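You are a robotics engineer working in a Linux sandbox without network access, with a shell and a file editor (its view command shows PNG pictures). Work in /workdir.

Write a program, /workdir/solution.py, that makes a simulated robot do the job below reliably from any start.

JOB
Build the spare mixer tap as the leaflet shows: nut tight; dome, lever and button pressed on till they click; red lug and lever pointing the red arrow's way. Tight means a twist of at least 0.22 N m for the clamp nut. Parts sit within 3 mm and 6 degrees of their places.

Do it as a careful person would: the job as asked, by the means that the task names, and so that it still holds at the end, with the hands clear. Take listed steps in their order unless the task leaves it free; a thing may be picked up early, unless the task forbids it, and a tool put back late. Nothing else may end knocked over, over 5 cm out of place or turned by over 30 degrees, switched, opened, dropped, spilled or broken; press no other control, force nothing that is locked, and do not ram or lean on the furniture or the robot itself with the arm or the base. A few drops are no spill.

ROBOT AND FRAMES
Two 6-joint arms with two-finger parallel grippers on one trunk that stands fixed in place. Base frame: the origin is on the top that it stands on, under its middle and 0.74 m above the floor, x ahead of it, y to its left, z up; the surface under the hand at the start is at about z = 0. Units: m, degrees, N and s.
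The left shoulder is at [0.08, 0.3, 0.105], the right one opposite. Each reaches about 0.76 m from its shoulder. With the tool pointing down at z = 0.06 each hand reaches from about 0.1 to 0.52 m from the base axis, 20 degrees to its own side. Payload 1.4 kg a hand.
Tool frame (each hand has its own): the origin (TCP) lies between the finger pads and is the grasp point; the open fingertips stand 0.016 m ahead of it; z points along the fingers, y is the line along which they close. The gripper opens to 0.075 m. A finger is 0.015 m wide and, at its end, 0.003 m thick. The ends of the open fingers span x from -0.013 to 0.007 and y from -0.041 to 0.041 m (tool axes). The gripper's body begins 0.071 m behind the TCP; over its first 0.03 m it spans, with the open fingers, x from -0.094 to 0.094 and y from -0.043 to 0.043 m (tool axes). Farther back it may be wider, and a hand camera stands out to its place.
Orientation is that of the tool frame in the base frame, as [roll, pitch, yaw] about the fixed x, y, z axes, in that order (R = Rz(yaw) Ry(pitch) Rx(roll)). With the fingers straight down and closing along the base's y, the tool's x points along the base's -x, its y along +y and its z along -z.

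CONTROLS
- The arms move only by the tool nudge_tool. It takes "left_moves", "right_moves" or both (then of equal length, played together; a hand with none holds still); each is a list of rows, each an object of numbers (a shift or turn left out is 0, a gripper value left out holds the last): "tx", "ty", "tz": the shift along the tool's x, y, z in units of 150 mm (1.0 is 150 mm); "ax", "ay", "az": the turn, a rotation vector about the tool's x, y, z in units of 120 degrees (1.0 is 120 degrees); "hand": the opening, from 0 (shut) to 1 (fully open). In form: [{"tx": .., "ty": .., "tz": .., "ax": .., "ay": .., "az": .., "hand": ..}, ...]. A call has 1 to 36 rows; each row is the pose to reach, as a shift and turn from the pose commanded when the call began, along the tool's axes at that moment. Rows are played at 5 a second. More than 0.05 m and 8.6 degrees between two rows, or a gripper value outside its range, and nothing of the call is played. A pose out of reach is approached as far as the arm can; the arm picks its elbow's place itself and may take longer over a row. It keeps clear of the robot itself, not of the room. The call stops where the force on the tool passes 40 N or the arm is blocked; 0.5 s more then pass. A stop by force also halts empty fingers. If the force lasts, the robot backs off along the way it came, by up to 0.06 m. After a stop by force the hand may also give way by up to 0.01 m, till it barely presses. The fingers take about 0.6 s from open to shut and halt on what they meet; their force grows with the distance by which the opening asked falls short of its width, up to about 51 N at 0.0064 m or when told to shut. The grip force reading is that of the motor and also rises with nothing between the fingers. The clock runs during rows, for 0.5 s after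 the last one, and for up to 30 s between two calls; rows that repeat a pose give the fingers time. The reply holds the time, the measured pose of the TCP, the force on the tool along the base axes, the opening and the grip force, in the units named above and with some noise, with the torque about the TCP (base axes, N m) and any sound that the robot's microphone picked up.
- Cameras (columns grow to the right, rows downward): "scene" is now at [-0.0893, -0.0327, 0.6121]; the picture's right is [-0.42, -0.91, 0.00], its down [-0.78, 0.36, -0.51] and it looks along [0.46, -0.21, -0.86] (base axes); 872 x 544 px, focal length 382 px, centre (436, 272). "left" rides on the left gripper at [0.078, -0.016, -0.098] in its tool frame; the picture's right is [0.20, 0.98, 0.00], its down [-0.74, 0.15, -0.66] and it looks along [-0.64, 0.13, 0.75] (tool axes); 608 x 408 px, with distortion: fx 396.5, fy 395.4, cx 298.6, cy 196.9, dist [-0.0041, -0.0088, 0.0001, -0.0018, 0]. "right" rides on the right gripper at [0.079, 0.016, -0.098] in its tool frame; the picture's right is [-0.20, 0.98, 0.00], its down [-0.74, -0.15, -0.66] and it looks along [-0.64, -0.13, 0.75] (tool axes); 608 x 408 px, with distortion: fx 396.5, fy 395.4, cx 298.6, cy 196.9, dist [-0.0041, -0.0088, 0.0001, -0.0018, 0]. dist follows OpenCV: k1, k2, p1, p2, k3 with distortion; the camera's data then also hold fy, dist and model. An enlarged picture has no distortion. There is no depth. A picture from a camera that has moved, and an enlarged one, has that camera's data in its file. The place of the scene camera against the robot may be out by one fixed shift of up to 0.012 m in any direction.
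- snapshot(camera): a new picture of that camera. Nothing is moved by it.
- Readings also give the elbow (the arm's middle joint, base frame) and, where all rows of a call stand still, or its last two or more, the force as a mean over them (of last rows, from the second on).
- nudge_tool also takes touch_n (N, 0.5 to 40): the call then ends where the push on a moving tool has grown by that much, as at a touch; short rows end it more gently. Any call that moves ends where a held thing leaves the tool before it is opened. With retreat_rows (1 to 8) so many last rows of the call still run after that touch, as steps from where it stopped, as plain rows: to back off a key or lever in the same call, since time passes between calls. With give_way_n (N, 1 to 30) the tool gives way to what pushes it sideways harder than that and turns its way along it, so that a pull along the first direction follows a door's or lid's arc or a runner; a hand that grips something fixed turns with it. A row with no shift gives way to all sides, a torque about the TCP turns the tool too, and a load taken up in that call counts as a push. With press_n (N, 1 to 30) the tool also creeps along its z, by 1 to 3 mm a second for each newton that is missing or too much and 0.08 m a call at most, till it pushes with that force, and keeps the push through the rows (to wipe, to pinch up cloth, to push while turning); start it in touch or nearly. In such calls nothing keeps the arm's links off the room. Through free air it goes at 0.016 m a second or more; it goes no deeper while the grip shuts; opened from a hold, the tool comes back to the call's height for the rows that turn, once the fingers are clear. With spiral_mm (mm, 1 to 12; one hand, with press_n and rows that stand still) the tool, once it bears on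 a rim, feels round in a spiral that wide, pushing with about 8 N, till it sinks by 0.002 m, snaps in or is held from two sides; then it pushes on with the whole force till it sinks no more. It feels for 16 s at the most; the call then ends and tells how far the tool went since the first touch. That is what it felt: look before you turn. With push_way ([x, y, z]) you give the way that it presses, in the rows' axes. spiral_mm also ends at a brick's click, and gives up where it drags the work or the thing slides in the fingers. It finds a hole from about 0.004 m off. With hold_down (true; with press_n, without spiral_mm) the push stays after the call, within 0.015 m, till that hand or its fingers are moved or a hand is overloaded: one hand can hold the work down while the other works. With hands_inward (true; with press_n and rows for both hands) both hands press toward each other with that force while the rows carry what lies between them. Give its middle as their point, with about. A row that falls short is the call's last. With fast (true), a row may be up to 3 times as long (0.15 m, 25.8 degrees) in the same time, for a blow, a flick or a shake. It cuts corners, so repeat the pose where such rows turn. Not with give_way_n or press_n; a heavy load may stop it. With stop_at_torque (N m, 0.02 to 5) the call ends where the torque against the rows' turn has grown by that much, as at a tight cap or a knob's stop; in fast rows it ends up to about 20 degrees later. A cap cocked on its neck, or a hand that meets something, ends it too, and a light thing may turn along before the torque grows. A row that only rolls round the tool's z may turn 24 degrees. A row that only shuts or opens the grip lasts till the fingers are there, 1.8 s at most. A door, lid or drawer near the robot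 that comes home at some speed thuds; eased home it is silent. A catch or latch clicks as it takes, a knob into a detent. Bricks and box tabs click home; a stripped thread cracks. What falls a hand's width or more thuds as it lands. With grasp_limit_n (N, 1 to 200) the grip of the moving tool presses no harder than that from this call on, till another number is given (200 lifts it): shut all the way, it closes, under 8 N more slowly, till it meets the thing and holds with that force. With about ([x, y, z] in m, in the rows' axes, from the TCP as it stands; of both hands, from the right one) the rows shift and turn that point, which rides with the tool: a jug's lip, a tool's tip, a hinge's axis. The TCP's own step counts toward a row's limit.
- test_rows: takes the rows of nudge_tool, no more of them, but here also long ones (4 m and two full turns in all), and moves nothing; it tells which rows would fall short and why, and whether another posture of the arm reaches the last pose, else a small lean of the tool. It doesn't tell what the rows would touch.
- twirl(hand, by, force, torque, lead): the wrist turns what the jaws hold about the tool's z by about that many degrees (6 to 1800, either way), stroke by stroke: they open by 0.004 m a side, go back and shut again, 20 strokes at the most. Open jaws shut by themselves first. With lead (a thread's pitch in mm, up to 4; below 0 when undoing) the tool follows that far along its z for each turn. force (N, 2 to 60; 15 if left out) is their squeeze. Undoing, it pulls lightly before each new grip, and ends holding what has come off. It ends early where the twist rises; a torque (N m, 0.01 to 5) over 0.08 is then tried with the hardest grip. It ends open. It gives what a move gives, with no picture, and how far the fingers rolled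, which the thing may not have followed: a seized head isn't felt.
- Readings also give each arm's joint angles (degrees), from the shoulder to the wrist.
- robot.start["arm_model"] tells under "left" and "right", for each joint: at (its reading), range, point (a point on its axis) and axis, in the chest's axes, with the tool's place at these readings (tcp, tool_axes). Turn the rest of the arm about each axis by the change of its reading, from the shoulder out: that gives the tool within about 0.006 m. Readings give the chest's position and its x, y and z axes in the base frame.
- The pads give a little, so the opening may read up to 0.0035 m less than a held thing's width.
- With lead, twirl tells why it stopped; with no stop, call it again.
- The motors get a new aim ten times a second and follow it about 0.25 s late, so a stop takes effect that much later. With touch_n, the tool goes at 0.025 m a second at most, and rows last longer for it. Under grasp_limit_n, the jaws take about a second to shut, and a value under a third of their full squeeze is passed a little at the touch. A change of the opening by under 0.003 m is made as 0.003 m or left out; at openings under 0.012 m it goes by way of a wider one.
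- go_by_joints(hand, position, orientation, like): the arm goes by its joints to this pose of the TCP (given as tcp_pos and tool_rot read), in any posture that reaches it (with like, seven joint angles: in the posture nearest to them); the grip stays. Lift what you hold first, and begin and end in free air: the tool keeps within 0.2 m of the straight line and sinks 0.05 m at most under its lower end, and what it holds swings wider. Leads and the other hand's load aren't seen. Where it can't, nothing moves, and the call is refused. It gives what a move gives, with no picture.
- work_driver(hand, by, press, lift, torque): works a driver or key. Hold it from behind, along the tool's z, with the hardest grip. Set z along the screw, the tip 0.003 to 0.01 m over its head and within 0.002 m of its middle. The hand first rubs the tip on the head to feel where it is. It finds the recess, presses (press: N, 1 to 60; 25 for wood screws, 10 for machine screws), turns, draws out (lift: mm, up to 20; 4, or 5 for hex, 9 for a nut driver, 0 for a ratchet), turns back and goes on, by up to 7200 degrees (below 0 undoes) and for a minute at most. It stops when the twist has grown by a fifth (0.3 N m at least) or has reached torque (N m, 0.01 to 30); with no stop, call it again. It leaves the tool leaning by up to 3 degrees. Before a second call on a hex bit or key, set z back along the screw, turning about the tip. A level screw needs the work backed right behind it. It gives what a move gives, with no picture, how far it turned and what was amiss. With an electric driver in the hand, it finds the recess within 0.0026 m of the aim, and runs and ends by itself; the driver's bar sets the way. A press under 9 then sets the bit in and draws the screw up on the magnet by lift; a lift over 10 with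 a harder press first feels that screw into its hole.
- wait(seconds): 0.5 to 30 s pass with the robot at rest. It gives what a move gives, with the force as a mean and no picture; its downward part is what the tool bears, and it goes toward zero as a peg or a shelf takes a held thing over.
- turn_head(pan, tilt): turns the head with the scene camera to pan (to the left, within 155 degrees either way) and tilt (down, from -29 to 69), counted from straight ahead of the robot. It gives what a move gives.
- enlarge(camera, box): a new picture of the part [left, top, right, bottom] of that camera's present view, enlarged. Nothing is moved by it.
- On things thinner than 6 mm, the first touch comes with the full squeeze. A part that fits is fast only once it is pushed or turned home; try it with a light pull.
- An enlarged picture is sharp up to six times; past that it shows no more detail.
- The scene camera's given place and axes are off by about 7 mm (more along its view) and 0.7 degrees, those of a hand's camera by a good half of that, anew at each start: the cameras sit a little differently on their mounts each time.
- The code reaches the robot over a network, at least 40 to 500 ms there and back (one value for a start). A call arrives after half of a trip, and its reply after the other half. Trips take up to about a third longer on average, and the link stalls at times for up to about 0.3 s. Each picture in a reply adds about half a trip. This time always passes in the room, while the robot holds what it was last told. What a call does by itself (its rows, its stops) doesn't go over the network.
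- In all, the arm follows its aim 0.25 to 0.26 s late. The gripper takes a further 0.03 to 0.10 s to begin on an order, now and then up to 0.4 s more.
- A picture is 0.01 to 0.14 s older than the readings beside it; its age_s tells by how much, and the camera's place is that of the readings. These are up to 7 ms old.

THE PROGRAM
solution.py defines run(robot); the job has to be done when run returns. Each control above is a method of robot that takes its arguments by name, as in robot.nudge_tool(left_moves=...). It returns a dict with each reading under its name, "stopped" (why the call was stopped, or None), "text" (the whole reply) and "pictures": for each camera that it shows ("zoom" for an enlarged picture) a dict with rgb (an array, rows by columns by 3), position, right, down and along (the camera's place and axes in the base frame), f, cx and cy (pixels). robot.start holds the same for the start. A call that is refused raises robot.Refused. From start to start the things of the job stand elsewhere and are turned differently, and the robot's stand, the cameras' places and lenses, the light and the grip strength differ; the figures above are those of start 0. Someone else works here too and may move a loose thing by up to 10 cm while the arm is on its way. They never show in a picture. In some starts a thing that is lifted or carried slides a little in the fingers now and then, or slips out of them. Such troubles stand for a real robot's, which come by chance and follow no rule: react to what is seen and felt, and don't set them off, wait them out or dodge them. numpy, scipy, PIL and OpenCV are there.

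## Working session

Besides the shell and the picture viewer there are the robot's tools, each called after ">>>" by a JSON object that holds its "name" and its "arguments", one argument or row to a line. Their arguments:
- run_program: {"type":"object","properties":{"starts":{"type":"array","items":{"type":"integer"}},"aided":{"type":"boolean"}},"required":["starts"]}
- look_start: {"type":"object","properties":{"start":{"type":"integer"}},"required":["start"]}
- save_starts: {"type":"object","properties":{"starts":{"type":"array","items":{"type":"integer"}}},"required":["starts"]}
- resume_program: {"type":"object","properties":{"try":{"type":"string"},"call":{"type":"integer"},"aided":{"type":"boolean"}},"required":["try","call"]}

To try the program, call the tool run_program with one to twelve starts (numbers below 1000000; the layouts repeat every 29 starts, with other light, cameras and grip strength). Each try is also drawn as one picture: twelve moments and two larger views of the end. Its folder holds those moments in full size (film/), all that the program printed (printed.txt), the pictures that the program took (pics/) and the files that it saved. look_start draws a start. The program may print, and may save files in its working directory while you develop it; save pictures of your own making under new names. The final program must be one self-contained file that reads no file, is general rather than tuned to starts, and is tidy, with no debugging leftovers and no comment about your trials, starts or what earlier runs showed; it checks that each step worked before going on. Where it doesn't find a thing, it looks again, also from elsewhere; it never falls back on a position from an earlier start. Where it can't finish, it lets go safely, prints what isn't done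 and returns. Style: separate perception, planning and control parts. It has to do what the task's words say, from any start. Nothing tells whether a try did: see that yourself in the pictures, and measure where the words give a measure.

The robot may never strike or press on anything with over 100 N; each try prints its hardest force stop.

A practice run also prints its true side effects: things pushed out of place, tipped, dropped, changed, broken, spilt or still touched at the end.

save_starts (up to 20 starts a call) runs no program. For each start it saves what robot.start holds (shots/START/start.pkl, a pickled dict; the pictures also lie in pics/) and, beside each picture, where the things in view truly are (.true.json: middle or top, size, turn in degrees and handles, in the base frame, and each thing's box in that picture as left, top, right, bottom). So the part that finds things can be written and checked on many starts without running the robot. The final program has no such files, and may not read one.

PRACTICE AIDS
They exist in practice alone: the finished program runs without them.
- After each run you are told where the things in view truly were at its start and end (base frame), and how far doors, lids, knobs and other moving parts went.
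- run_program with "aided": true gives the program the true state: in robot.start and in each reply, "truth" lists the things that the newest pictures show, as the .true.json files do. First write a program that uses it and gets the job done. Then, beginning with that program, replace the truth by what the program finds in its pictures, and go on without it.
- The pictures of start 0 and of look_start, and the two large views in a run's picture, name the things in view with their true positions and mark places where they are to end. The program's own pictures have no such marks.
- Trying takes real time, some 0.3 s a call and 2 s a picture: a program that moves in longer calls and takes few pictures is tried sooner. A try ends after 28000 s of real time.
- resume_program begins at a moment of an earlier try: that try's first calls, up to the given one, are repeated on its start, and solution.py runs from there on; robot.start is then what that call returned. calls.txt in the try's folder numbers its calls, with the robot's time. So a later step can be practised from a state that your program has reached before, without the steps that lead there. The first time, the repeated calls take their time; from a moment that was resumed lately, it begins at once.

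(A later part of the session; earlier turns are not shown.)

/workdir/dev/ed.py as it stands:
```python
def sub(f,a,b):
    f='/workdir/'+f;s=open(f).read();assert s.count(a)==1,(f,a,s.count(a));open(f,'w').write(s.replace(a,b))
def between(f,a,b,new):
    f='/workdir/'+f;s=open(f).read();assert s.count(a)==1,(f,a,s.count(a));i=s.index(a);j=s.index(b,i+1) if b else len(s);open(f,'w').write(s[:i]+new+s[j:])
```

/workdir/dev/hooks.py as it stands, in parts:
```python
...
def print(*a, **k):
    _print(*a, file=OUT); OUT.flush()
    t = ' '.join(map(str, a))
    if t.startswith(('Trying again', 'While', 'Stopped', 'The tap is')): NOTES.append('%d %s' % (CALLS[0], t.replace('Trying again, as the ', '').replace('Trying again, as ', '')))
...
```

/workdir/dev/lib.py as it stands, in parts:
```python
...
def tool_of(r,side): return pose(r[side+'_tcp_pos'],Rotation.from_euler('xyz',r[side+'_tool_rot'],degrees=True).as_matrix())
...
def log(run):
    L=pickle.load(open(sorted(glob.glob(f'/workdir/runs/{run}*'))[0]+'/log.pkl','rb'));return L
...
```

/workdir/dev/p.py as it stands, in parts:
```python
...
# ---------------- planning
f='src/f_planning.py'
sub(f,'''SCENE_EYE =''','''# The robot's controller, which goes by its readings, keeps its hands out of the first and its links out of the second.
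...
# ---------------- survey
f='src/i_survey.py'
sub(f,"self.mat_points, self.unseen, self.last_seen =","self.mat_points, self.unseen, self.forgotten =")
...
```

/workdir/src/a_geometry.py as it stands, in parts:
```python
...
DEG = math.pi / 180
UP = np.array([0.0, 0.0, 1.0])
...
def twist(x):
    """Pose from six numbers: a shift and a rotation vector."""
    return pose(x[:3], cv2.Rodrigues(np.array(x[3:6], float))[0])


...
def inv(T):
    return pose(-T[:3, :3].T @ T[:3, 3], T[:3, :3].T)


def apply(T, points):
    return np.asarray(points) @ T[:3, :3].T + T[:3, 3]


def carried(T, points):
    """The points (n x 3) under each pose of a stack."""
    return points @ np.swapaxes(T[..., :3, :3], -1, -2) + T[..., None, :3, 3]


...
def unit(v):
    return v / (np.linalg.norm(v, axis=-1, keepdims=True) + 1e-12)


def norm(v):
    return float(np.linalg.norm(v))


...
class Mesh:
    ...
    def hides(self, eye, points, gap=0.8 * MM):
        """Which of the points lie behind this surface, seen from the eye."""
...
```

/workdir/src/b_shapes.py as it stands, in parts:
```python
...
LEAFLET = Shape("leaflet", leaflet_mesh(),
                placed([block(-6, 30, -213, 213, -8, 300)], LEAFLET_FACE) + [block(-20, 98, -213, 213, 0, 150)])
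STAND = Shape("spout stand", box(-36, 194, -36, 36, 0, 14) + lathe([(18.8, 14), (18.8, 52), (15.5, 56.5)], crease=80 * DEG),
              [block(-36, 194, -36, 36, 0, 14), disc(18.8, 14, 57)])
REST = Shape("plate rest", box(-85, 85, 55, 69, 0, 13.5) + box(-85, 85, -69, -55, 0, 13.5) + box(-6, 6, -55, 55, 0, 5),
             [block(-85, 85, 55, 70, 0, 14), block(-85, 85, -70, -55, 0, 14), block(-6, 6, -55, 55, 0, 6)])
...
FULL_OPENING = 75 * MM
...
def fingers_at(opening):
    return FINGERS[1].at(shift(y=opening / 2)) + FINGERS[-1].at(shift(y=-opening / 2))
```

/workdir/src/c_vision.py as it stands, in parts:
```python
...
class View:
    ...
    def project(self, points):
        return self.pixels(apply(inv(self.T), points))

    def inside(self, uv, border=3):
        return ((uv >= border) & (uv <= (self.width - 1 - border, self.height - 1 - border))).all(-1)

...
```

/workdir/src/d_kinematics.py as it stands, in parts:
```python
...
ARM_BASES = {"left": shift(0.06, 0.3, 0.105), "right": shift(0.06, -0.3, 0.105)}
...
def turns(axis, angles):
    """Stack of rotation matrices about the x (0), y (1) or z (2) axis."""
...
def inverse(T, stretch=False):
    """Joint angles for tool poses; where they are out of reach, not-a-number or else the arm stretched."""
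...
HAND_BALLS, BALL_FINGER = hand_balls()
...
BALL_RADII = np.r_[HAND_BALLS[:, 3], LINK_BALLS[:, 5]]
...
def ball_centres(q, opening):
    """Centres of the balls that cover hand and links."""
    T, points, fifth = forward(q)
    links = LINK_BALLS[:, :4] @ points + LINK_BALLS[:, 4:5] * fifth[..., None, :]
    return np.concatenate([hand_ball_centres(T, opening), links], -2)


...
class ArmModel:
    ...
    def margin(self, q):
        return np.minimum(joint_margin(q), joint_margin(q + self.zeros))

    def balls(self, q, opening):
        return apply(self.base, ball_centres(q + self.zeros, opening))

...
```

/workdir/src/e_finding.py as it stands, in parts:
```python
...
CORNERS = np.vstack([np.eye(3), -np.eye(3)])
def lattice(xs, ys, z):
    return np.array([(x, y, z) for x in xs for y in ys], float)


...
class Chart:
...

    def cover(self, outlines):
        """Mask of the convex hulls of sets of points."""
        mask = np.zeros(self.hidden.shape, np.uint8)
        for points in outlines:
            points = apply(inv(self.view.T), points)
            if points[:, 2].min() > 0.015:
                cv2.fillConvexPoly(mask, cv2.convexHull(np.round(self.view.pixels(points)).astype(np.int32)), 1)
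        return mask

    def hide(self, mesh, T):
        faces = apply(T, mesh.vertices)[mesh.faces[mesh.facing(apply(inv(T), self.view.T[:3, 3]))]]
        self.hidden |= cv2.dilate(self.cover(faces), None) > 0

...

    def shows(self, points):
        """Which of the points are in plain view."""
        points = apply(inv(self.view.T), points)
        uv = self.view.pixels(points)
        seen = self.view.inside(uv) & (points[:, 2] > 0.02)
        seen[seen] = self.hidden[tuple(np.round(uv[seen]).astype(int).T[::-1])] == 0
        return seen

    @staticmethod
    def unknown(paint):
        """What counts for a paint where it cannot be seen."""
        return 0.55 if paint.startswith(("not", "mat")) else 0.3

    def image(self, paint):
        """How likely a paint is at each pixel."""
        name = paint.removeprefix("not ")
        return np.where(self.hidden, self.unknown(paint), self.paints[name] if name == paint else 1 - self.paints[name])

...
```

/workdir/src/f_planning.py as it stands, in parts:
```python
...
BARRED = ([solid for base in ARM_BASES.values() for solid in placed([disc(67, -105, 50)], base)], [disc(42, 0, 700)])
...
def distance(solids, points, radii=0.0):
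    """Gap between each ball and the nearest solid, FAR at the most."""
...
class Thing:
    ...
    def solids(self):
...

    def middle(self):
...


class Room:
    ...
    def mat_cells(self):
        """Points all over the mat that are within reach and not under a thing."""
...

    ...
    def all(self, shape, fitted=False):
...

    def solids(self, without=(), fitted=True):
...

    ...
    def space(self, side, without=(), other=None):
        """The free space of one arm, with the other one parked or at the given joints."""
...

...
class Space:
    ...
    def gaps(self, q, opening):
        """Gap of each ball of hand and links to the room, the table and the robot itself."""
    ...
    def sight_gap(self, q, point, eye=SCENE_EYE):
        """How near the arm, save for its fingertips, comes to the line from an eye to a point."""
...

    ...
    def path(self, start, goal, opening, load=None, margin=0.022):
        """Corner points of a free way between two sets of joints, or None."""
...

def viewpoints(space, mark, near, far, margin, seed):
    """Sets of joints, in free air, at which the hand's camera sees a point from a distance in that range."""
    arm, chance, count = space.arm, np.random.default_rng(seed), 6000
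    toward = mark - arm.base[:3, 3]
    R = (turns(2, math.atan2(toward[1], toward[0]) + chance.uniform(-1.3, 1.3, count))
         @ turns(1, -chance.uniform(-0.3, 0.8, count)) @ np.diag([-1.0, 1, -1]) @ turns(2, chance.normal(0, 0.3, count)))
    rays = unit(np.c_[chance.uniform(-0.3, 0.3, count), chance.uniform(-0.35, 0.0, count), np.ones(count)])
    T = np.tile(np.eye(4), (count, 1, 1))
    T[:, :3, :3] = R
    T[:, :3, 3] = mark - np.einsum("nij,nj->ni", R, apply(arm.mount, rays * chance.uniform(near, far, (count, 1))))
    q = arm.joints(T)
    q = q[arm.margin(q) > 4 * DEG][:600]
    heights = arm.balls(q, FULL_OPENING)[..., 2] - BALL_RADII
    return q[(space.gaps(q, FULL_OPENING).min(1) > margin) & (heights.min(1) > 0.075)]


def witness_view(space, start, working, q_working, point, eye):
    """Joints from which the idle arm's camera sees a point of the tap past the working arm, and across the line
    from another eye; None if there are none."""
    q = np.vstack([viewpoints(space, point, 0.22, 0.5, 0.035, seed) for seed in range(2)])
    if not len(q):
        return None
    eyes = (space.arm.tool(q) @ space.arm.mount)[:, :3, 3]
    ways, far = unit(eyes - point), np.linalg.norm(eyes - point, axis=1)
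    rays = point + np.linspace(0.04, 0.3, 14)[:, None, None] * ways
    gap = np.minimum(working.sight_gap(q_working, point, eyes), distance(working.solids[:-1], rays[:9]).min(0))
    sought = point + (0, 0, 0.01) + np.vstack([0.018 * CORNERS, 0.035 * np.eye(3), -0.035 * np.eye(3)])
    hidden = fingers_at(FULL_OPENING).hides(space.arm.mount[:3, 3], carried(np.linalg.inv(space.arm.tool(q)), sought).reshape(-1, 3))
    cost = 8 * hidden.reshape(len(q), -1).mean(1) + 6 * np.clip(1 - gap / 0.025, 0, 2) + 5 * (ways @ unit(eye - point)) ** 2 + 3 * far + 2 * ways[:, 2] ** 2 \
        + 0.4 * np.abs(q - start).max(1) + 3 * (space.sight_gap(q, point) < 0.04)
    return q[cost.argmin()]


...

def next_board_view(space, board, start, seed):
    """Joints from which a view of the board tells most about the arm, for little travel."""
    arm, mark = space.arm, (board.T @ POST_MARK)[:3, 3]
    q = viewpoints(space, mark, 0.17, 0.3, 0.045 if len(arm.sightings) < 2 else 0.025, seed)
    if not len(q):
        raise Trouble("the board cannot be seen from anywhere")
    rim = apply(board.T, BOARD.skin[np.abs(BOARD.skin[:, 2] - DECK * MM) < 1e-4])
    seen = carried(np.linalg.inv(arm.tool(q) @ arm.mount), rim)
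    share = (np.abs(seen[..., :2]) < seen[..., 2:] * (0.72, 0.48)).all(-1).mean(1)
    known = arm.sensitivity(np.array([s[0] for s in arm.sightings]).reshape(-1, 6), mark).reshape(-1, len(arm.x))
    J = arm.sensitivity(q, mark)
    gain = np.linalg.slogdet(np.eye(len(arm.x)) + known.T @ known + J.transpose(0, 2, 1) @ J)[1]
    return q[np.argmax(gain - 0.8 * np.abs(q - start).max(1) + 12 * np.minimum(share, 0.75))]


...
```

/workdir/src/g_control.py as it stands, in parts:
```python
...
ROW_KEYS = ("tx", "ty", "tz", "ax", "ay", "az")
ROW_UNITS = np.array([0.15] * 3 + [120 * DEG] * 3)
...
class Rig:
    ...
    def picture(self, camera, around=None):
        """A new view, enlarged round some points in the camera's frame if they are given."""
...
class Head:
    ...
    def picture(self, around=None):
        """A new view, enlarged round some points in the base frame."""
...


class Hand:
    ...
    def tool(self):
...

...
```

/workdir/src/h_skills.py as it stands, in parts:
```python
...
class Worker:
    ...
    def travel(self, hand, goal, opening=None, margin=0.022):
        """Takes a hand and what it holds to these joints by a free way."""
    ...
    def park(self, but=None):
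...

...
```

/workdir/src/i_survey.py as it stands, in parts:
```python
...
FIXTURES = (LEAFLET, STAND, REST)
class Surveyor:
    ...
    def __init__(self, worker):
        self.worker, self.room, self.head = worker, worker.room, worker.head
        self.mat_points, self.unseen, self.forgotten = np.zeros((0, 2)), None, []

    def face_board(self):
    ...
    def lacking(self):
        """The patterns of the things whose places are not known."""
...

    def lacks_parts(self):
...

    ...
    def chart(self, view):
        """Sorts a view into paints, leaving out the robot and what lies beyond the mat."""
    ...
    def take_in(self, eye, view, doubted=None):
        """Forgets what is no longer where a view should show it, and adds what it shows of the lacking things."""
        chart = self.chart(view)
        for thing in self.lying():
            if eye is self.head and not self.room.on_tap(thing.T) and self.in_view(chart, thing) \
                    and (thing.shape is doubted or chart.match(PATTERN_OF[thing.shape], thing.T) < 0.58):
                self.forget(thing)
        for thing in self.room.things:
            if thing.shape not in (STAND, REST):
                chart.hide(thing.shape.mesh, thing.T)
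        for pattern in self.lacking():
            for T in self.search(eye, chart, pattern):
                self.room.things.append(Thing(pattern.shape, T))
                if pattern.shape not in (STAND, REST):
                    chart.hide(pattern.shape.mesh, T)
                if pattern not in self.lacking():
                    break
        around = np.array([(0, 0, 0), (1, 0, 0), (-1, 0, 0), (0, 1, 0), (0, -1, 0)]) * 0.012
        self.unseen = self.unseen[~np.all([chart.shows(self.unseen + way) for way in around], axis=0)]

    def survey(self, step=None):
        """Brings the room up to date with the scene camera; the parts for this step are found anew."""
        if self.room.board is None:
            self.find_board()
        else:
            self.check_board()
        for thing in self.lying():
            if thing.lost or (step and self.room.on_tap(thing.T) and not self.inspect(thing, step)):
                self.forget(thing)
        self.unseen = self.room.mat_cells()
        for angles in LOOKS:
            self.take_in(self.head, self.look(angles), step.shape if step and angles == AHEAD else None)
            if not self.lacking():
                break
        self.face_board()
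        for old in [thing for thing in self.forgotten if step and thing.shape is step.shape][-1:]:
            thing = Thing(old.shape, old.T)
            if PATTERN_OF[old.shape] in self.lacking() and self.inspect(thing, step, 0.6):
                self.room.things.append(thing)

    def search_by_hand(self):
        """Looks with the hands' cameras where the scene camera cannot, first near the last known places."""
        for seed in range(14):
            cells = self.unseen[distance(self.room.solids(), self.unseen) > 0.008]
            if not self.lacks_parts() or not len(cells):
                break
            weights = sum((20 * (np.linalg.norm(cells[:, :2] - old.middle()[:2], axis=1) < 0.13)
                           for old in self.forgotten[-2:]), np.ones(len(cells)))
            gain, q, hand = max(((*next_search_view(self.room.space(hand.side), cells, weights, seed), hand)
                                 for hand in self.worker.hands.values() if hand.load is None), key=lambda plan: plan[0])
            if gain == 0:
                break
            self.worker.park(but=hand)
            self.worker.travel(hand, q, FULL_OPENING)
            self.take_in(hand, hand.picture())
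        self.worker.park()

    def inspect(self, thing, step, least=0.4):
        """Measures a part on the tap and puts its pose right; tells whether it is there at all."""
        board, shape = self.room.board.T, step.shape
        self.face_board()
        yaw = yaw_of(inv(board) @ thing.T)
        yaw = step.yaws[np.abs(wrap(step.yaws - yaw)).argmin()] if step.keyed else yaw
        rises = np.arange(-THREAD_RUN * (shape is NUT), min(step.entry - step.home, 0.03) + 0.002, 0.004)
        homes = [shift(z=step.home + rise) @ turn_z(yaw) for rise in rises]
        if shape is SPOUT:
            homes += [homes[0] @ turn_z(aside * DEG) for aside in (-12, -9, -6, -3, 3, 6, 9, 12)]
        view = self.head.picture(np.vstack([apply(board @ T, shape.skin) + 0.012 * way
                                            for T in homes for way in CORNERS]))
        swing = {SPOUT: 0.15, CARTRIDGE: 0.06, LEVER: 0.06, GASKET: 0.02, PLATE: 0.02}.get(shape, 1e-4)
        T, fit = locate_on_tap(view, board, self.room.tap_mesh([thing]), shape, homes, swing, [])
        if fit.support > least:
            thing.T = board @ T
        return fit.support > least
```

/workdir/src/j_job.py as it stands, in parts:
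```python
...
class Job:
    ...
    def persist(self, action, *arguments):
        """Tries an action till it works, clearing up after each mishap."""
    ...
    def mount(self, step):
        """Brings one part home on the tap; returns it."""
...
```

View /tmp/m.png

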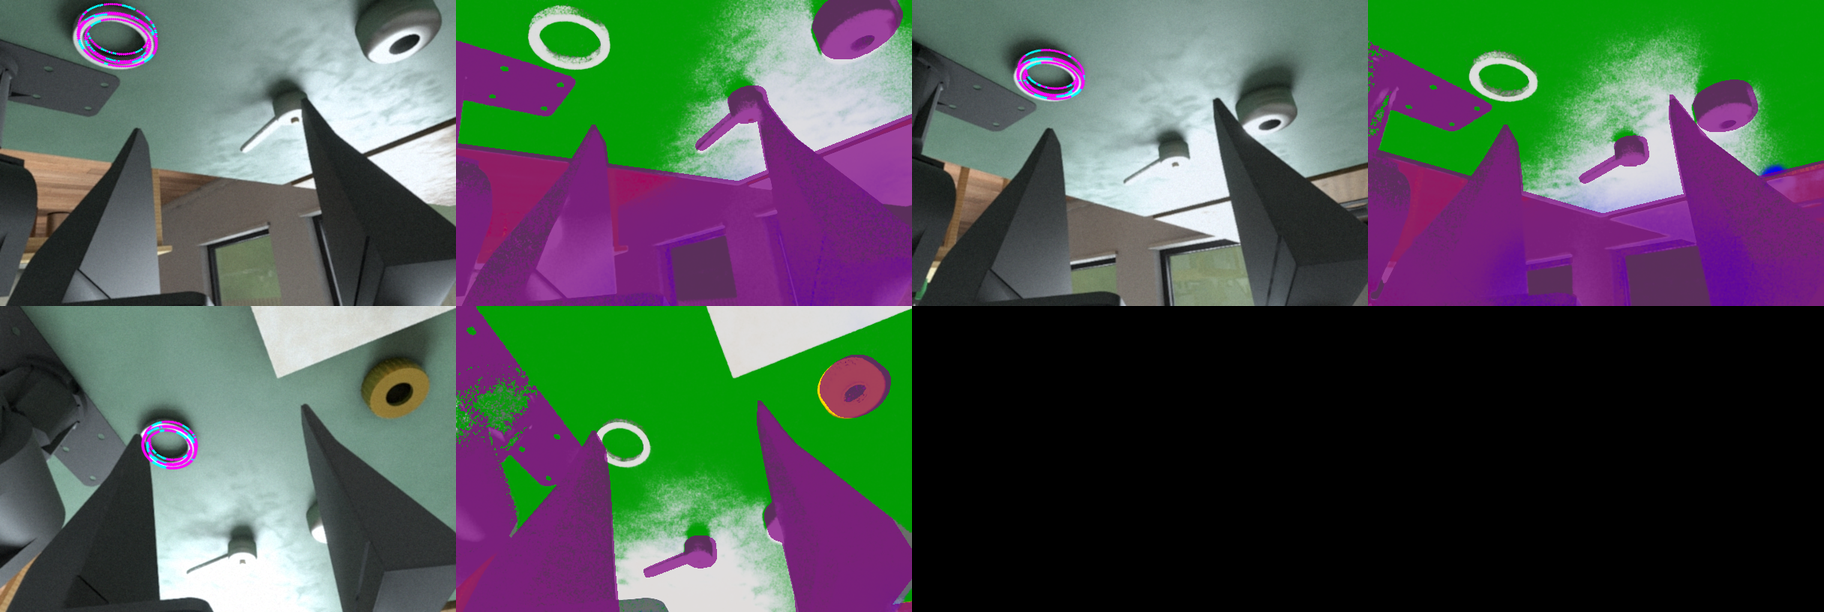

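```bash
cd /workdir; python - <<'EOF'
import sys; sys.path.insert(0,'dev')
from ed import *
between('src/e_finding.py','    def cover(self, outlines):','    def hide(self, mesh','''    def cover(self, outlines, nearest=0.015):
        """Mask of the convex hulls of sets of points, as far as they lie ahead of the camera."""
        mask = np.zeros(self.hidden.shape, np.uint8)
        for points in outlines:
            points = apply(inv(self.view.T), points)
            ahead, behind = points[points[:, 2] > nearest], points[points[:, 2] <= nearest, None]
            cuts = ahead + (behind - ahead) * (ahead[:, 2:] - nearest) / (ahead[:, 2:] - behind[..., 2:])
            if len(ahead):
                corners = np.round(self.view.pixels(np.vstack([ahead, *cuts]))).astype(np.int32)
                cv2.fillConvexPoly(mask, cv2.convexHull(corners), 1)
        return mask

''')
between('src/e_finding.py','    def shows(self, points):','    @staticmethod\n    def unknown','''    def shows(self, points, paint=None):
        """Which of the points are in plain view, and have that paint if one is given."""
        points = apply(inv(self.view.T), points)
        uv = self.view.pixels(points)
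        seen = self.view.inside(uv) & (points[:, 2] > 0.02)
        pixels = tuple(np.round(uv[seen]).astype(int).T[::-1])
        seen[seen] = ~self.hidden[pixels] & (paint is None or self.paints[paint][pixels] > 0.5)
        return seen

''')
between('src/f_planning.py','def viewpoints(space','def witness_view(','''def viewpoints(space, mark, near, far, margin, seed, leans=(-0.3, 0.8)):
    """Sets of joints, in free air, at which the hand's camera sees a point from a distance in that range."""
    arm, chance, count = space.arm, np.random.default_rng(seed), 6000
    toward = mark - arm.base[:3, 3]
    R = (turns(2, math.atan2(toward[1], toward[0]) + chance.uniform(-1.3, 1.3, count))
         @ turns(1, -chance.uniform(*leans, count)) @ np.diag([-1.0, 1, -1]) @ turns(2, chance.normal(0, 0.3, count)))
    rays = unit(np.c_[chance.uniform(-0.3, 0.3, count), chance.uniform(-0.35, 0.0, count), np.ones(count)])
    T = np.tile(np.eye(4), (count, 1, 1))
    T[:, :3, :3] = R
    T[:, :3, 3] = mark - np.einsum("nij,nj->ni", R, apply(arm.mount, rays * chance.uniform(near, far, (count, 1))))
    q = arm.joints(T)
    q = q[arm.margin(q) > 4 * DEG][:600]
    heights = arm.balls(q, FULL_OPENING)[..., 2] - BALL_RADII
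    return q[(space.gaps(q, FULL_OPENING).min(1) > margin) & (heights.min(1) > 0.075)]


''')
between('src/f_planning.py','def witness_view(','def next_board_view(','''def behind_fingers(arm, q, points):
    """For each set of joints, which of the points the open fingers hide from the hand's camera."""
    local = carried(np.linalg.inv(arm.tool(q)), points)
    return fingers_at(FULL_OPENING).hides(arm.mount[:3, 3], local.reshape(-1, 3)).reshape(len(q), -1)


def witness_view(space, start, working, q_working, point, eye):
    """Joints from which the idle arm's camera sees a point of the tap past the working arm, and across the line
    from another eye; None if there are none."""
    q = np.vstack([viewpoints(space, point, 0.22, 0.5, 0.035, seed) for seed in range(2)])
    if not len(q):
        return None
    eyes = (space.arm.tool(q) @ space.arm.mount)[:, :3, 3]
    ways, far = unit(eyes - point), np.linalg.norm(eyes - point, axis=1)
    rays = point + np.linspace(0.04, 0.3, 14)[:, None, None] * ways
    gap = np.minimum(working.sight_gap(q_working, point, eyes), distance(working.solids[:-1], rays[:9]).min(0))
    hidden = behind_fingers(space.arm, q, point + 0.01 * UP + np.vstack([0.018 * CORNERS, 0.035 * CORNERS]))
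    cost = (8 * hidden.mean(1) + 6 * np.clip(1 - gap / 0.025, 0, 2) + 5 * (ways @ unit(eye - point)) ** 2 + 3 * far
            + 2 * ways[:, 2] ** 2 + 0.4 * np.abs(q - start).max(1) + 3 * (space.sight_gap(q, point) < 0.04))
    return q[cost.argmin()]


def next_search_view(space, cells, weights, seed):
    """Joints from which the hand's camera sees most of these weighted points, and the worth of that view. A slanting
    look is worth little, as the mat glares in it."""
    arm, chance, best = space.arm, np.random.default_rng(seed), (0.0, None)
    odds = weights / (0.1 + np.linalg.norm(cells - arm.base[:3, 3], axis=1)) ** 3
    q = np.vstack([viewpoints(space, cells[k], 0.2, 0.42, 0.02, seed + k, (-0.8, 0.5))[:25]
                   for k in chance.choice(len(cells), 8, p=odds / odds.sum())])
    for joints, camera in zip(q, arm.tool(q) @ arm.mount):
        seen = apply(inv(camera), cells)
        x, y = seen[:, :2].T / np.maximum(seen[:, 2], 1e-3)
        shown = np.flatnonzero((np.abs(x) < 0.6) & (y > -0.36) & (y < 0.05) & (np.linalg.norm(seen, axis=1) < 0.55))
        ways = camera[:3, 3] - cells[shown]
        rays = cells[shown] + 0.004 * UP + np.linspace(0, 0.75, 12)[:, None, None] * ways
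        worth = weights[shown] * np.clip((unit(ways)[:, 2] - 0.5) / 0.35, 0.05, 1)
        gain = worth[distance(space.solids + space.column, rays).min(0) > 0.003].sum() if len(shown) else 0.0
        best = max(best, (gain, joints), key=lambda entry: entry[0])
    return best


''')
sub('src/i_survey.py','''        self.mat_points, self.unseen, self.forgotten = np.zeros((0, 2)), None, []
''','''        self.mat_points, self.forgotten = np.zeros((0, 2)), []
        self.cells = self.odds = None
''')
sub('src/i_survey.py','''        around = np.array([(0, 0, 0), (1, 0, 0), (-1, 0, 0), (0, 1, 0), (0, -1, 0)]) * 0.012
        self.unseen = self.unseen[~np.all([chart.shows(self.unseen + way) for way in around], axis=0)]
''','''        self.weigh_cells(chart, eye is self.head)

    def weigh_cells(self, chart, from_afar):
        """A lacking thing is not where the mat shows bare, and likelier where something unknown shows, unless close
        looks keep failing to tell what that is."""
        spots = self.cells + lattice((-0.009, 0, 0.009), (-0.009, 0, 0.009), 0)[:, None]
        shown, bare = (np.array([chart.shows(points, paint) for points in spots]) for paint in (None, "mat"))
        odd = (shown & ~bare).any(0) & (self.odds > 0)
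        self.odds[odd] = np.where(from_afar | (self.odds[odd] == 1), 4, 0.4 * self.odds[odd])
        self.odds[bare.all(0)] = 0
''')
sub('src/i_survey.py','''        self.unseen = self.room.mat_cells()
''','''        self.cells = self.room.mat_cells()
        self.odds = np.ones(len(self.cells))
''')
between('src/i_survey.py','    def search_by_hand(self):','    def inspect(','''    def search_by_hand(self, wanted):
        """Looks with the hands' cameras where the scene camera cannot, first near the last known places, for as
        long as one of the wanted shapes is lacking."""
        for seed in range(20):
            weights = self.odds * (distance(self.room.solids(), self.cells) > 0.008)
            if not any(pattern.shape in wanted for pattern in self.lacking()) or not weights.any():
                break
            for old in [thing for thing in self.forgotten if thing.shape in wanted][-2:]:
                weights *= np.where(np.linalg.norm(self.cells[:, :2] - old.middle()[:2], axis=1) < 0.13, 5, 1)
            cells, weights = self.cells[weights > 0], weights[weights > 0]
            gain, q, hand = max(((*next_search_view(self.room.space(hand.side), cells, weights, seed), hand)
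                                 for hand in self.worker.hands.values() if hand.load is None), key=lambda plan: plan[0])
            if gain > 0:
                self.worker.park(but=hand)
                self.worker.travel(hand, q, FULL_OPENING)
                view = hand.picture()
                self.odds[np.linalg.norm(view.project(self.cells) - view.centre + (0, 60), axis=1) < 120] *= 0.7
                self.take_in(hand, view)
        self.worker.park()

''')
EOF
grep -n "lacks_parts\|search_by_hand\|unseen\|FIXTURES" src/*.py dev/hooks.py; grep -n "out of reach" -B6 -A3 runs/020_start55/out.txt runs/020_start29/out.txt | cut -c1-220 | head -50
```

```text
src/i_survey.py:9:FIXTURES = (LEAFLET, STAND, REST)
src/i_survey.py:28:    def lacks_parts(self):
src/i_survey.py:29:        return any(pattern.shape not in FIXTURES for pattern in self.lacking())
src/i_survey.py:166:    def search_by_hand(self, wanted):
src/j_job.py:50:                self.surveyor.search_by_hand()
src/j_job.py:66:        self.persist(self.surveyor.search_by_hand)
dev/hooks.py:66:              surveyor=dict(mat_points=sv.mat_points, unseen=sv.unseen),
dev/hooks.py:136:    print('== survey',now(),'lack',[p.shape.name for p in s.lacking()],len(s.unseen))
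dev/hooks.py:138:wrap_method(Surveyor,'search_by_hand',_surveyed)
runs/020_start55/out.txt-79-[105 176s] front lever 0.00 0 [ 551.51 -286.     -4.7 ] 105 0 [ 5.05  3.11 -4.7   0.02 -0.01  0.24]
runs/020_start55/out.txt-80-[106 176s] front lever 0.00 0 [ 519.   -156.04    0.  ] -90 0 [0. 0. 0. 0. 0. 0.]
runs/020_start55/out.txt-81-[107 176s] front lever 0.00 0 [ 528.46 -235.11    0.  ] 105 0 [0. 0. 0. 0. 0. 0.]
runs/020_start55/out.txt-82-   [108 180s] travel miss [ 0.29 -1.38  0.41 -0.12 -0.07 -0.1 ] F [ 0.6 -0.1 -0.6] M [ 0.   -0.01 -0.03] op 75.0 0.1
runs/020_start55/out.txt-83-[110 180s] front lever 0.18 57 [ 82.49 -14.72  -2.1 ] 71 0 [ 4.95 -1.61 -2.1  -0.11  0.35 -3.72]
runs/020_start55/out.txt-84-   [111 185s] travel miss [-0.24 -2.31 -0.53  0.01  0.05 -0.05] F [ 0.1 -1.1 -1.4] M [0.01 0.01 0.02] op 75.0 0.0
runs/020_start55/out.txt:85:  [114 194.3] None left hand out of reach, approached as far as the arm can: row 13 (row 13: the arm would meet the robot's body; short by 0.009 m and 1.0 degrees)
runs/020_start55/out.txt:86:Trying again, as the left arm was stopped: out of reach.
runs/020_start55/out.txt-87-   [117 201s] travel miss [ 0.12 -3.86 -0.64  0.03  0.22 -0.39] F [0.1 0.2 1.3] M [ 0.02 -0.01  0.  ] op 75.0 0.0
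runs/020_start55/out.txt-88-[119 201s] front board 0.93 462 [259.44  70.17  -0.01] -178 0 [ 0.03 -0.07 -0.01 -0.02  0.01 -0.01]
runs/020_start55/out.txt-89-[121 201s] front lever 0.20 75 [  21.25 -210.04    0.25] -96 1 [-3.21 -2.14  0.25 -0.07 -0.9   8.97]
```

```bash
cd /workdir; cat src/g_control.py
```

```text
# ======================================================================================
# CONTROL: the robot's calls, and moving one hand along joint paths
# ======================================================================================

ROW_KEYS = ("tx", "ty", "tz", "ax", "ay", "az")
ROW_UNITS = np.array([0.15] * 3 + [120 * DEG] * 3)
ROW_SHIFT, ROW_TURN, ROWS_PER_CALL = 0.04, 7.2 * DEG, 24
FRICTION_LAG = np.array([0.15, 0.24, 0.22, 0.22, 0.22, 0.22]) * DEG


class Trouble(Exception):
    """A step did not work out."""


class Stopped(Trouble):
    """The robot ended a move early."""


class Missing(Trouble):
    """A thing is not where it was."""


class Awkward(Trouble):
    """A part lies badly in the fingers."""


class Rig:
    """The robot, with its newest readings and the number of clicks heard."""

    def __init__(self, robot):
        self.robot, self.readings, self.clicks, self.hands = robot, dict(robot.start), 0, []
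        self.lenses = {name: View(picture) for name, picture in robot.start["pictures"].items()}

    def call(self, name, **arguments):
        try:
            reply = getattr(self.robot, name)(**arguments)
        except self.robot.Refused as refusal:
            raise Trouble(f"{name} was refused: {refusal}")
        self.readings.update(reply)
        heard = reply["text"].partition("heard:")[2].partition("\n")[0]
        self.clicks += "snap" in heard or "click" in heard
        return reply

    def picture(self, camera, around=None):
        """A new view, enlarged round some points in the camera's frame if they are given."""
        if around is None:
            return View(self.call("snapshot", camera=camera)["pictures"][camera])
        lens = self.lenses[camera]
        size = np.array([lens.width, lens.height], float)
        uv = np.clip(lens.pixels(around.reshape(-1, 3)), 0, size)
        half = size / 2 * np.clip((np.ptp(uv, axis=0) / size).max(), 1 / 6, 1)
        middle = np.clip((uv.min(0) + uv.max(0)) / 2, half, size - half)
        box_ = [int(round(v)) for v in (*(middle - half), *(middle + half))]
        return View(self.call("enlarge", camera=camera, box=box_)["pictures"]["zoom"])


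class Head:
    """The scene camera; errors tell how it truly sits against its told pose, at each pan and tilt."""

    def __init__(self, rig):
        self.rig, self.errors, self.angles = rig, {}, None
        self.told = rig.lenses["scene"].told

    def camera(self):
        return self.told @ self.errors.get(self.angles, next(iter(self.errors.values()), np.eye(4)))

    def turn(self, pan, tilt):
        """Turns to these degrees, and gives the whole view."""
        if self.angles != (pan, tilt):
            self.rig.call("turn_head", pan=pan, tilt=tilt)
            self.angles = pan, tilt
        return self.picture()

    def picture(self, around=None):
        """A new view, enlarged round some points in the base frame."""
        view = self.rig.picture("scene", None if around is None else apply(inv(self.camera()), around))
        self.told = view.told
        view.T = self.camera()
        return view


class Hand:
    """Moves one arm. Joints are as the robot reads them; poses are true ones, by the arm's model.
    load is the thing in the fingers, held its pose in the tool's frame and width the opening when it was taken."""

    def __init__(self, rig, side):
        self.rig, self.side = rig, side
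        self.arm = ArmModel(side, inv(self.read_pose()) @ rig.lenses[side].told)
        self.load = self.held = self.width = None
        self.resume()
        rig.hands.append(self)

    def resume(self):
        """Takes the measured pose as the commanded one, as the robot does after a stop."""
        self.aim, self.goal, self.trim, self.push = self.read_pose(), self.q(), np.zeros(6), np.zeros(6)
        self.doubt = 2 * self.scatter()

    def scatter(self):
        """Covariance of the pose at which friction lets the tool come to rest."""
        J = jacobian(self.goal, np.zeros(3)) * FRICTION_LAG[:, None]
        return J.T @ J + np.diag([0.4 * MM] * 3 + [0.001] * 3) ** 2

    def check_aim(self):
        """The commanded pose is known only as a sum of rows; each miss in free air corrects it a little."""
        base, scatter = ARM_BASES[self.side], self.scatter()
        gain = self.doubt @ np.linalg.inv(self.doubt + scatter)
        miss = untwist(forward(self.q())[0] @ inv(forward(self.goal)[0]))
        self.aim = base @ twist(gain @ miss) @ inv(base) @ self.aim
        self.doubt += 0.04 * scatter - gain @ self.doubt

    def reading(self, name):
        return np.array(self.rig.readings[f"{self.side}_{name}"], float)

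    def read_pose(self):
        return pose(self.reading("tcp_pos"),
                    Rotation.from_euler("xyz", self.reading("tool_rot"), degrees=True).as_matrix())

    def q(self):
        return inverse(inv(ARM_BASES[self.side]) @ self.read_pose(), stretch=True)

    def tool(self):
        return self.arm.tool(self.q())

    def camera(self):
        return self.tool() @ self.arm.mount

    def part(self):
        return self.tool() @ self.held

    def landing(self, T, level):
        """The pose T of the held part, or as much above it as the fingertips would reach below a level."""
        return raised(T, dip(T @ inv(self.held), level))

    def opening(self):
        return float(self.reading("opening"))

    def picture(self, around=None):
        """A new view from the hand's camera, enlarged round some points in the base frame."""
        view = self.rig.picture(self.side, None if around is None else apply(inv(self.camera()), around))
        view.T, view.fingers = self.camera(), [(fingers_at(self.opening()), inv(self.arm.mount))]
        return view

    def nudge(self, poses, opening=None, **options):
        """One call through commanded poses."""
        rows = [dict(zip(ROW_KEYS, map(float, untwist(inv(self.aim) @ T) / ROW_UNITS))) for T in poses]
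        if opening is not None:
            for row in rows:
                row["hand"] = float(np.clip(opening / FULL_OPENING, 0, 1))
        reply = self.rig.call("nudge_tool", **{f"{self.side}_moves": rows}, **options)
        self.aim, why = poses[-1], reply["stopped"] or ("out of reach" in reply["text"] and "out of reach")
        if why:
            for hand in self.rig.hands:
                hand.resume()
        if self.load is not None and self.opening() < self.width - min(0.004, self.width / 2):
            thing, self.load = self.load, None
            thing.T, thing.lost = self.part(), True
            raise Missing(f"the {thing.shape.name} slipped out of the fingers")
        if why:
            raise Stopped(f"the {self.side} arm was stopped: {why}")

    def command(self, q, push):
        """Joints to ask for so that the soft arm stands at q, bears its load and exerts the push
        (force and torque at the tool's origin, along the base's axes)."""
        if self.load is not None:
            lift = self.load.shape.weight * UP
            lever = self.arm.tool(q)[:3, :3] @ apply(self.held, self.load.shape.balance)
            push = push + np.r_[lift, np.cross(lever, lift)]
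        return q + self.trim + strain(q + self.arm.zeros, push)

    def follow(self, path, push=0.0, pace=1.0, hold=0, opening=None, rows=None, **options):
        """Glides through a dense path of joints while the push changes evenly to the one given."""
        if np.isnan(path).any():
            raise Trouble("a pose is out of reach")
        pushes = np.linspace(self.push, push + np.zeros(6), len(path) + 1)[1:]
        commands = []
        for q, step, wrench in zip(path, np.diff(path, axis=0, prepend=self.goal[None]), pushes):
            self.trim += (FRICTION_LAG * np.sign(step) - self.trim) * (1 - np.exp(-np.abs(step) / (0.5 * DEG)))
            commands.append(self.command(q, wrench))
        commands = np.clip(commands, np.minimum(JOINT_LOW, path), np.maximum(JOINT_HIGH, path))
        T = np.concatenate([[inv(ARM_BASES[self.side]) @ self.aim], forward(commands)[0]])
        commands = np.vstack([inverse(T[0], stretch=True), commands])
        turn = Rotation.from_matrix(T[1:, :3, :3] @ T[:-1, :3, :3].transpose(0, 2, 1)).magnitude()
        effort = np.maximum(np.linalg.norm(np.diff(T[:, :3, 3], axis=0), axis=1) / ROW_SHIFT, turn / ROW_TURN) / pace
        effort = np.r_[0, np.cumsum(effort + 1e-9)]
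        count = math.ceil(effort[-1] + 1.6) if effort[-1] > 0.4 else 1
        speeds = np.minimum(1, np.minimum(0.5 * (np.arange(count) + 1), 0.3 * (count - np.arange(count))))
        speeds = speeds if rows is None else np.ones(rows)
        marks = np.r_[np.cumsum(speeds) / speeds.sum(), np.ones(hold)] * effort[-1]
        poses = ARM_BASES[self.side] @ forward(np.array([np.interp(marks, effort, c) for c in commands.T]).T)[0]
        self.goal, self.push = path[-1], pushes[-1]
        for chunk in np.array_split(poses, math.ceil(len(poses) / ROWS_PER_CALL)):
            self.nudge(chunk, opening, **options)

    def through(self, corners, **options):
        self.follow(np.vstack([np.linspace(a, b, 25) for a, b in zip(corners, corners[1:])]), hold=1, **options)
        self.check_aim()

    def line(self, *targets, **options):
        """Moves the tool along straight lines through true poses."""
        stops = [self.arm.tool(self.goal), *targets]
        poses = [moved(A, share * offset(A, B)) for A, B in zip(stops, targets) for share in np.linspace(0, 1, 12)]
        self.follow(self.arm.joints(np.array(poses)), **options)

    def miss(self, point=np.zeros(3)):
        """How far a point of the tool, and the tool's axes, are from where they should be."""
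        return offset(self.tool() @ pose(point), self.arm.tool(self.goal) @ pose(point))

    def settle(self, within, upright, point=FINGERTIP, tries=3):
        """Closes in on the goal in free air till a point of the tool is within a distance of it, level and upright."""
        for _ in range(tries):
            miss = self.miss(point)
            if max(norm(miss[:2]), 0.04 * norm(miss[3:])) < within and abs(miss[2]) < upright:
                break
            miss[2] *= abs(miss[2]) > upright / 2
            wanted = moved(self.tool() @ pose(point), miss) @ pose(-point)
            self.trim = np.clip(self.trim + np.nan_to_num(self.arm.joints(wanted) - self.q()), -1.5 * DEG, 1.5 * DEG)
            self.follow(self.goal[None], self.push, hold=1)

    def pressing(self, force, point, torque=(0, 0, 0)):
        """The push with which the hand exerts a force at a point, and a torque."""
        return np.r_[force, np.cross(point - self.arm.tool(self.goal)[:3, 3], force) + torque]

    def fingers(self, opening, squeeze=None):
        """Opens or shuts the grip where it is."""
        options = {} if squeeze is None else {"grasp_limit_n": squeeze}
        self.nudge([self.aim], opening, **options)
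        return self.opening()
```

```bash
cd /workdir; python - <<'EOF'
import sys; sys.path.insert(0,'dev')
from ed import *
sub('src/i_survey.py','''    def lacks_parts(self):
        return any(pattern.shape not in FIXTURES for pattern in self.lacking())

''','')
sub('src/i_survey.py','FIXTURES = (LEAFLET, STAND, REST)\n','')
sub('src/j_job.py','                self.surveyor.search_by_hand()','                self.surveyor.search_by_hand([step.shape])')
sub('src/j_job.py','self.persist(self.surveyor.search_by_hand)','self.persist(self.surveyor.search_by_hand, [step.shape for step in self.steps])')
sub('dev/hooks.py','unseen=sv.unseen','cells=sv.cells,odds=sv.odds')
sub('dev/hooks.py','len(s.unseen))','(s.odds>0).sum(),(s.odds>1).sum())')
EOF
sed -n 1,181p src/d_kinematics.py | grep -n "BALL\|LINK" | head -30; cd dev; cat > oor.py <<'EOF'
from lib import *
L=log('020_start55');e=next(x for x in L if x['n']==114);p=next(x for x in L if x['n']==113)
print(e['r']['text'][:600])
side='left';aim=tool_of(p['r'],side);B=inv(ARM_BASES[side])
P=np.array([aim@twist(np.array([r[k] for k in ROW_KEYS])*ROW_UNITS) for r in e['args']['left_moves']])
q=inverse(B@P,True)
c=apply(ARM_BASES[side],ball_centres(q,.075))
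for i in range(8,min(18,len(q))):
    g=np.hypot(c[i,:,0],c[i,:,1])-BALL_RADII;k=g.argmin()
    g2=distance(BARRED[0],c[i],BALL_RADII)[:len(HAND_BALLS)]
    print(i+1,q[i]/DEG,'trunk',k,len(HAND_BALLS),round(g[k]*1e3),c[i,k]*1e3,BALL_RADII[k],'shoulder',g2.argmin(),round(g2.min()*1e3))
EOF
python oor.py; grep -n "meet the robot" ../runs/0{17,20}*/out.txt | cut -c1-250
```

```text
102:HAND_BALLS, BALL_FINGER = hand_balls()
104:LINK_BALLS = np.array([(0.75, 0.25, 0, 0, 0, 0.045), (0.5, 0.5, 0, 0, 0, 0.045), (0.25, 0.75, 0, 0, 0, 0.045),
108:BALL_RADII = np.r_[HAND_BALLS[:, 3], LINK_BALLS[:, 5]]
113:    return carried(T, HAND_BALLS[:, :3] + np.multiply.outer(np.multiply.outer(opening, BALL_FINGER), (0, 0.5, 0)))
119:    links = LINK_BALLS[:, :4] @ points + LINK_BALLS[:, 4:5] * fifth[..., None, :]
time_s: 194.3
left_tcp_pos: [-0.0912, 0.0579, 0.6035]
left_tool_rot: [-89.4, 22.5, 161.8]
left_force: [-1.7, 1.2, -2.5]
left_moment: [-0.05, 0.04, 0.04]
left_opening: 0.075
left_gripper_force: 0.2
left_joint angles: [121.6, -3.8, 0.0, 26.2, 67.0, 103.2, 67.4]
left_elbow: [0.0593, 0.2979, 0.3679]
left hand out of reach, approached as far as the arm can: row 13 (row 13: the arm would meet the robot's body; short by 0.009 m and 1.0 degrees)
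right_tcp_pos: [0.3302, -0.3996, 0.4714]
right_tool_rot: [0.1, 79.3, -20.2]
right_force: [0.9, -0.6, 0.1]
right_moment: [-0.01, 0.03, 0.05]
right_opening: 0.0
9 [-96.4359 -12.7832 -58.8337  73.8048   5.6501 -58.9236] trunk 23 67 62 [ -3.0685  63.6105 616.5339] 0.0014 shoulder 0 50
10 [-102.8466  -11.4822  -61.5176   74.7612    6.4425  -63.3844] trunk 1 67 69 [  9.5156  69.2689 555.0938] 0.0014 shoulder 0 50
11 [-109.2451  -10.1727  -64.2175   75.726     7.2465  -67.8211] trunk 1 67 77 [-17.4764  76.0948 559.9595] 0.0014 shoulder 0 50
12 [-115.8153   -6.2817  -64.5767   70.9089    9.7009  -67.8723] trunk 5 67 69 [-35.9026  61.4897 571.0076] 0.0023 shoulder 0 50
13 [-121.9504   -2.4971  -64.9944   66.7258   11.8728  -67.8982] trunk 21 67 65 [ 13.5969  72.1715 593.2602] 0.008 shoulder 0 50
14 [-127.7068    1.1317  -65.4669   62.7942   13.8683  -67.9157] trunk 21 67 51 [-23.42    53.9388 593.1892] 0.008 shoulder 0 50
15 [-133.1535    4.6206  -65.9907   59.0911   15.7364  -67.9273] trunk 21 67 67 [-62.1436  41.7783 591.4092] 0.008 shoulder 0 50
16 [-138.3334    7.985   -66.5638   55.5951   17.5017  -67.9343] trunk 21 67 100 [-101.5817   35.3744  588.1586] 0.008 shoulder 0 50
../runs/017_start2/out.txt:327:  [403 739.4] None left hand out of reach, approached as far as the arm can: row 1 (row 1: the arm would meet the robot's body; short by 0.004 m and 0.0 degrees)
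../runs/017_start2/out.txt:333:  [416 766.0] None left hand out of reach, approached as far as the arm can: row 3 (row 3: the arm would meet the robot's body; short by 0.008 m and 0.0 degrees)
../runs/017_start2/out.txt:340:  [431 795.3] None left hand out of reach, approached as far as the arm can: row 1 (row 1: the arm would meet the robot's body; short by 0.004 m and 0.0 degrees)
../runs/017_start2/out.txt:346:  [444 821.8] None left hand out of reach, approached as far as the arm can: row 3 (row 3: the arm would meet the robot's body; short by 0.01 m and 0.0 degrees)
../runs/017_start6/out.txt:173:  [230 315.0] None right hand out of reach, approached as far as the arm can: row 1 (row 1: the arm would meet the robot's body; short by 0.007 m and 0.0 degrees)
../runs/017_start6/out.txt:180:  [240 334.1] None right hand out of reach, approached as far as the arm can: row 22 (row 22: the arm would meet the robot's body; short by 0.007 m and 2.0 degrees)
../runs/017_start6/out.txt:187:  [250 352.0] None right hand out of reach, approached as far as the arm can: row 17 (row 17: the arm would meet the robot's body; short by 0.006 m and 2.0 degrees)
../runs/017_start6/out.txt:194:  [260 369.1] None right hand out of reach, approached as far as the arm can: row 17 (row 17: the arm would meet the robot's body; short by 0.01 m and 3.0 degrees)
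../runs/017_start6/out.txt:201:  [270 387.1] None right hand out of reach, approached as far as the arm can: row 22 (row 22: the arm would meet the robot's body; short by 0.009 m and 3.0 degrees)
../runs/017_start6/out.txt:208:  [280 405.7] None right hand out of reach, approached as far as the arm can: row 19 (row 19: the arm would meet the robot's body; short by 0.014 m and 4.0 degrees)
../runs/017_start8/out.txt:181:  [251 349.8] None right hand out of reach, approached as far as the arm can: row 1 (row 1: the arm would meet the robot's body; short by 0.007 m and 0.0 degrees)
../runs/017_start8/out.txt:190:  [264 370.9] None right hand out of reach, approached as far as the arm can: row 1 (row 1: the arm would meet the robot's body; short by 0.007 m and 0.0 degrees)
../runs/017_start8/out.txt:197:  [274 388.4] None right hand out of reach, approached as far as the arm can: row 16 (row 16: the arm would meet the robot's body; short by 0.011 m and 2.0 degrees)
../runs/017_start8/out.txt:204:  [284 405.9] None right hand out of reach, approached as far as the arm can: row 20 (row 20: the arm would meet the robot's body; short by 0.011 m and 3.0 degrees)
../runs/017_start8/out.txt:213:  [297 427.5] None right hand out of reach, approached as far as the arm can: row 3 (row 3: the arm would meet the robot's body; short by 0.009 m and 0.0 degrees)
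../runs/017_start8/out.txt:220:  [309 449.3] None right hand out of reach, approached as far as the arm can: row 12 (row 12: the arm would meet the robot's body; short by 0.01 m and 5.0 degrees)
../runs/020_start55/out.txt:85:  [114 194.3] None left hand out of reach, approached as far as the arm can: row 13 (row 13: the arm would meet the robot's body; short by 0.009 m and 1.0 degrees)
```

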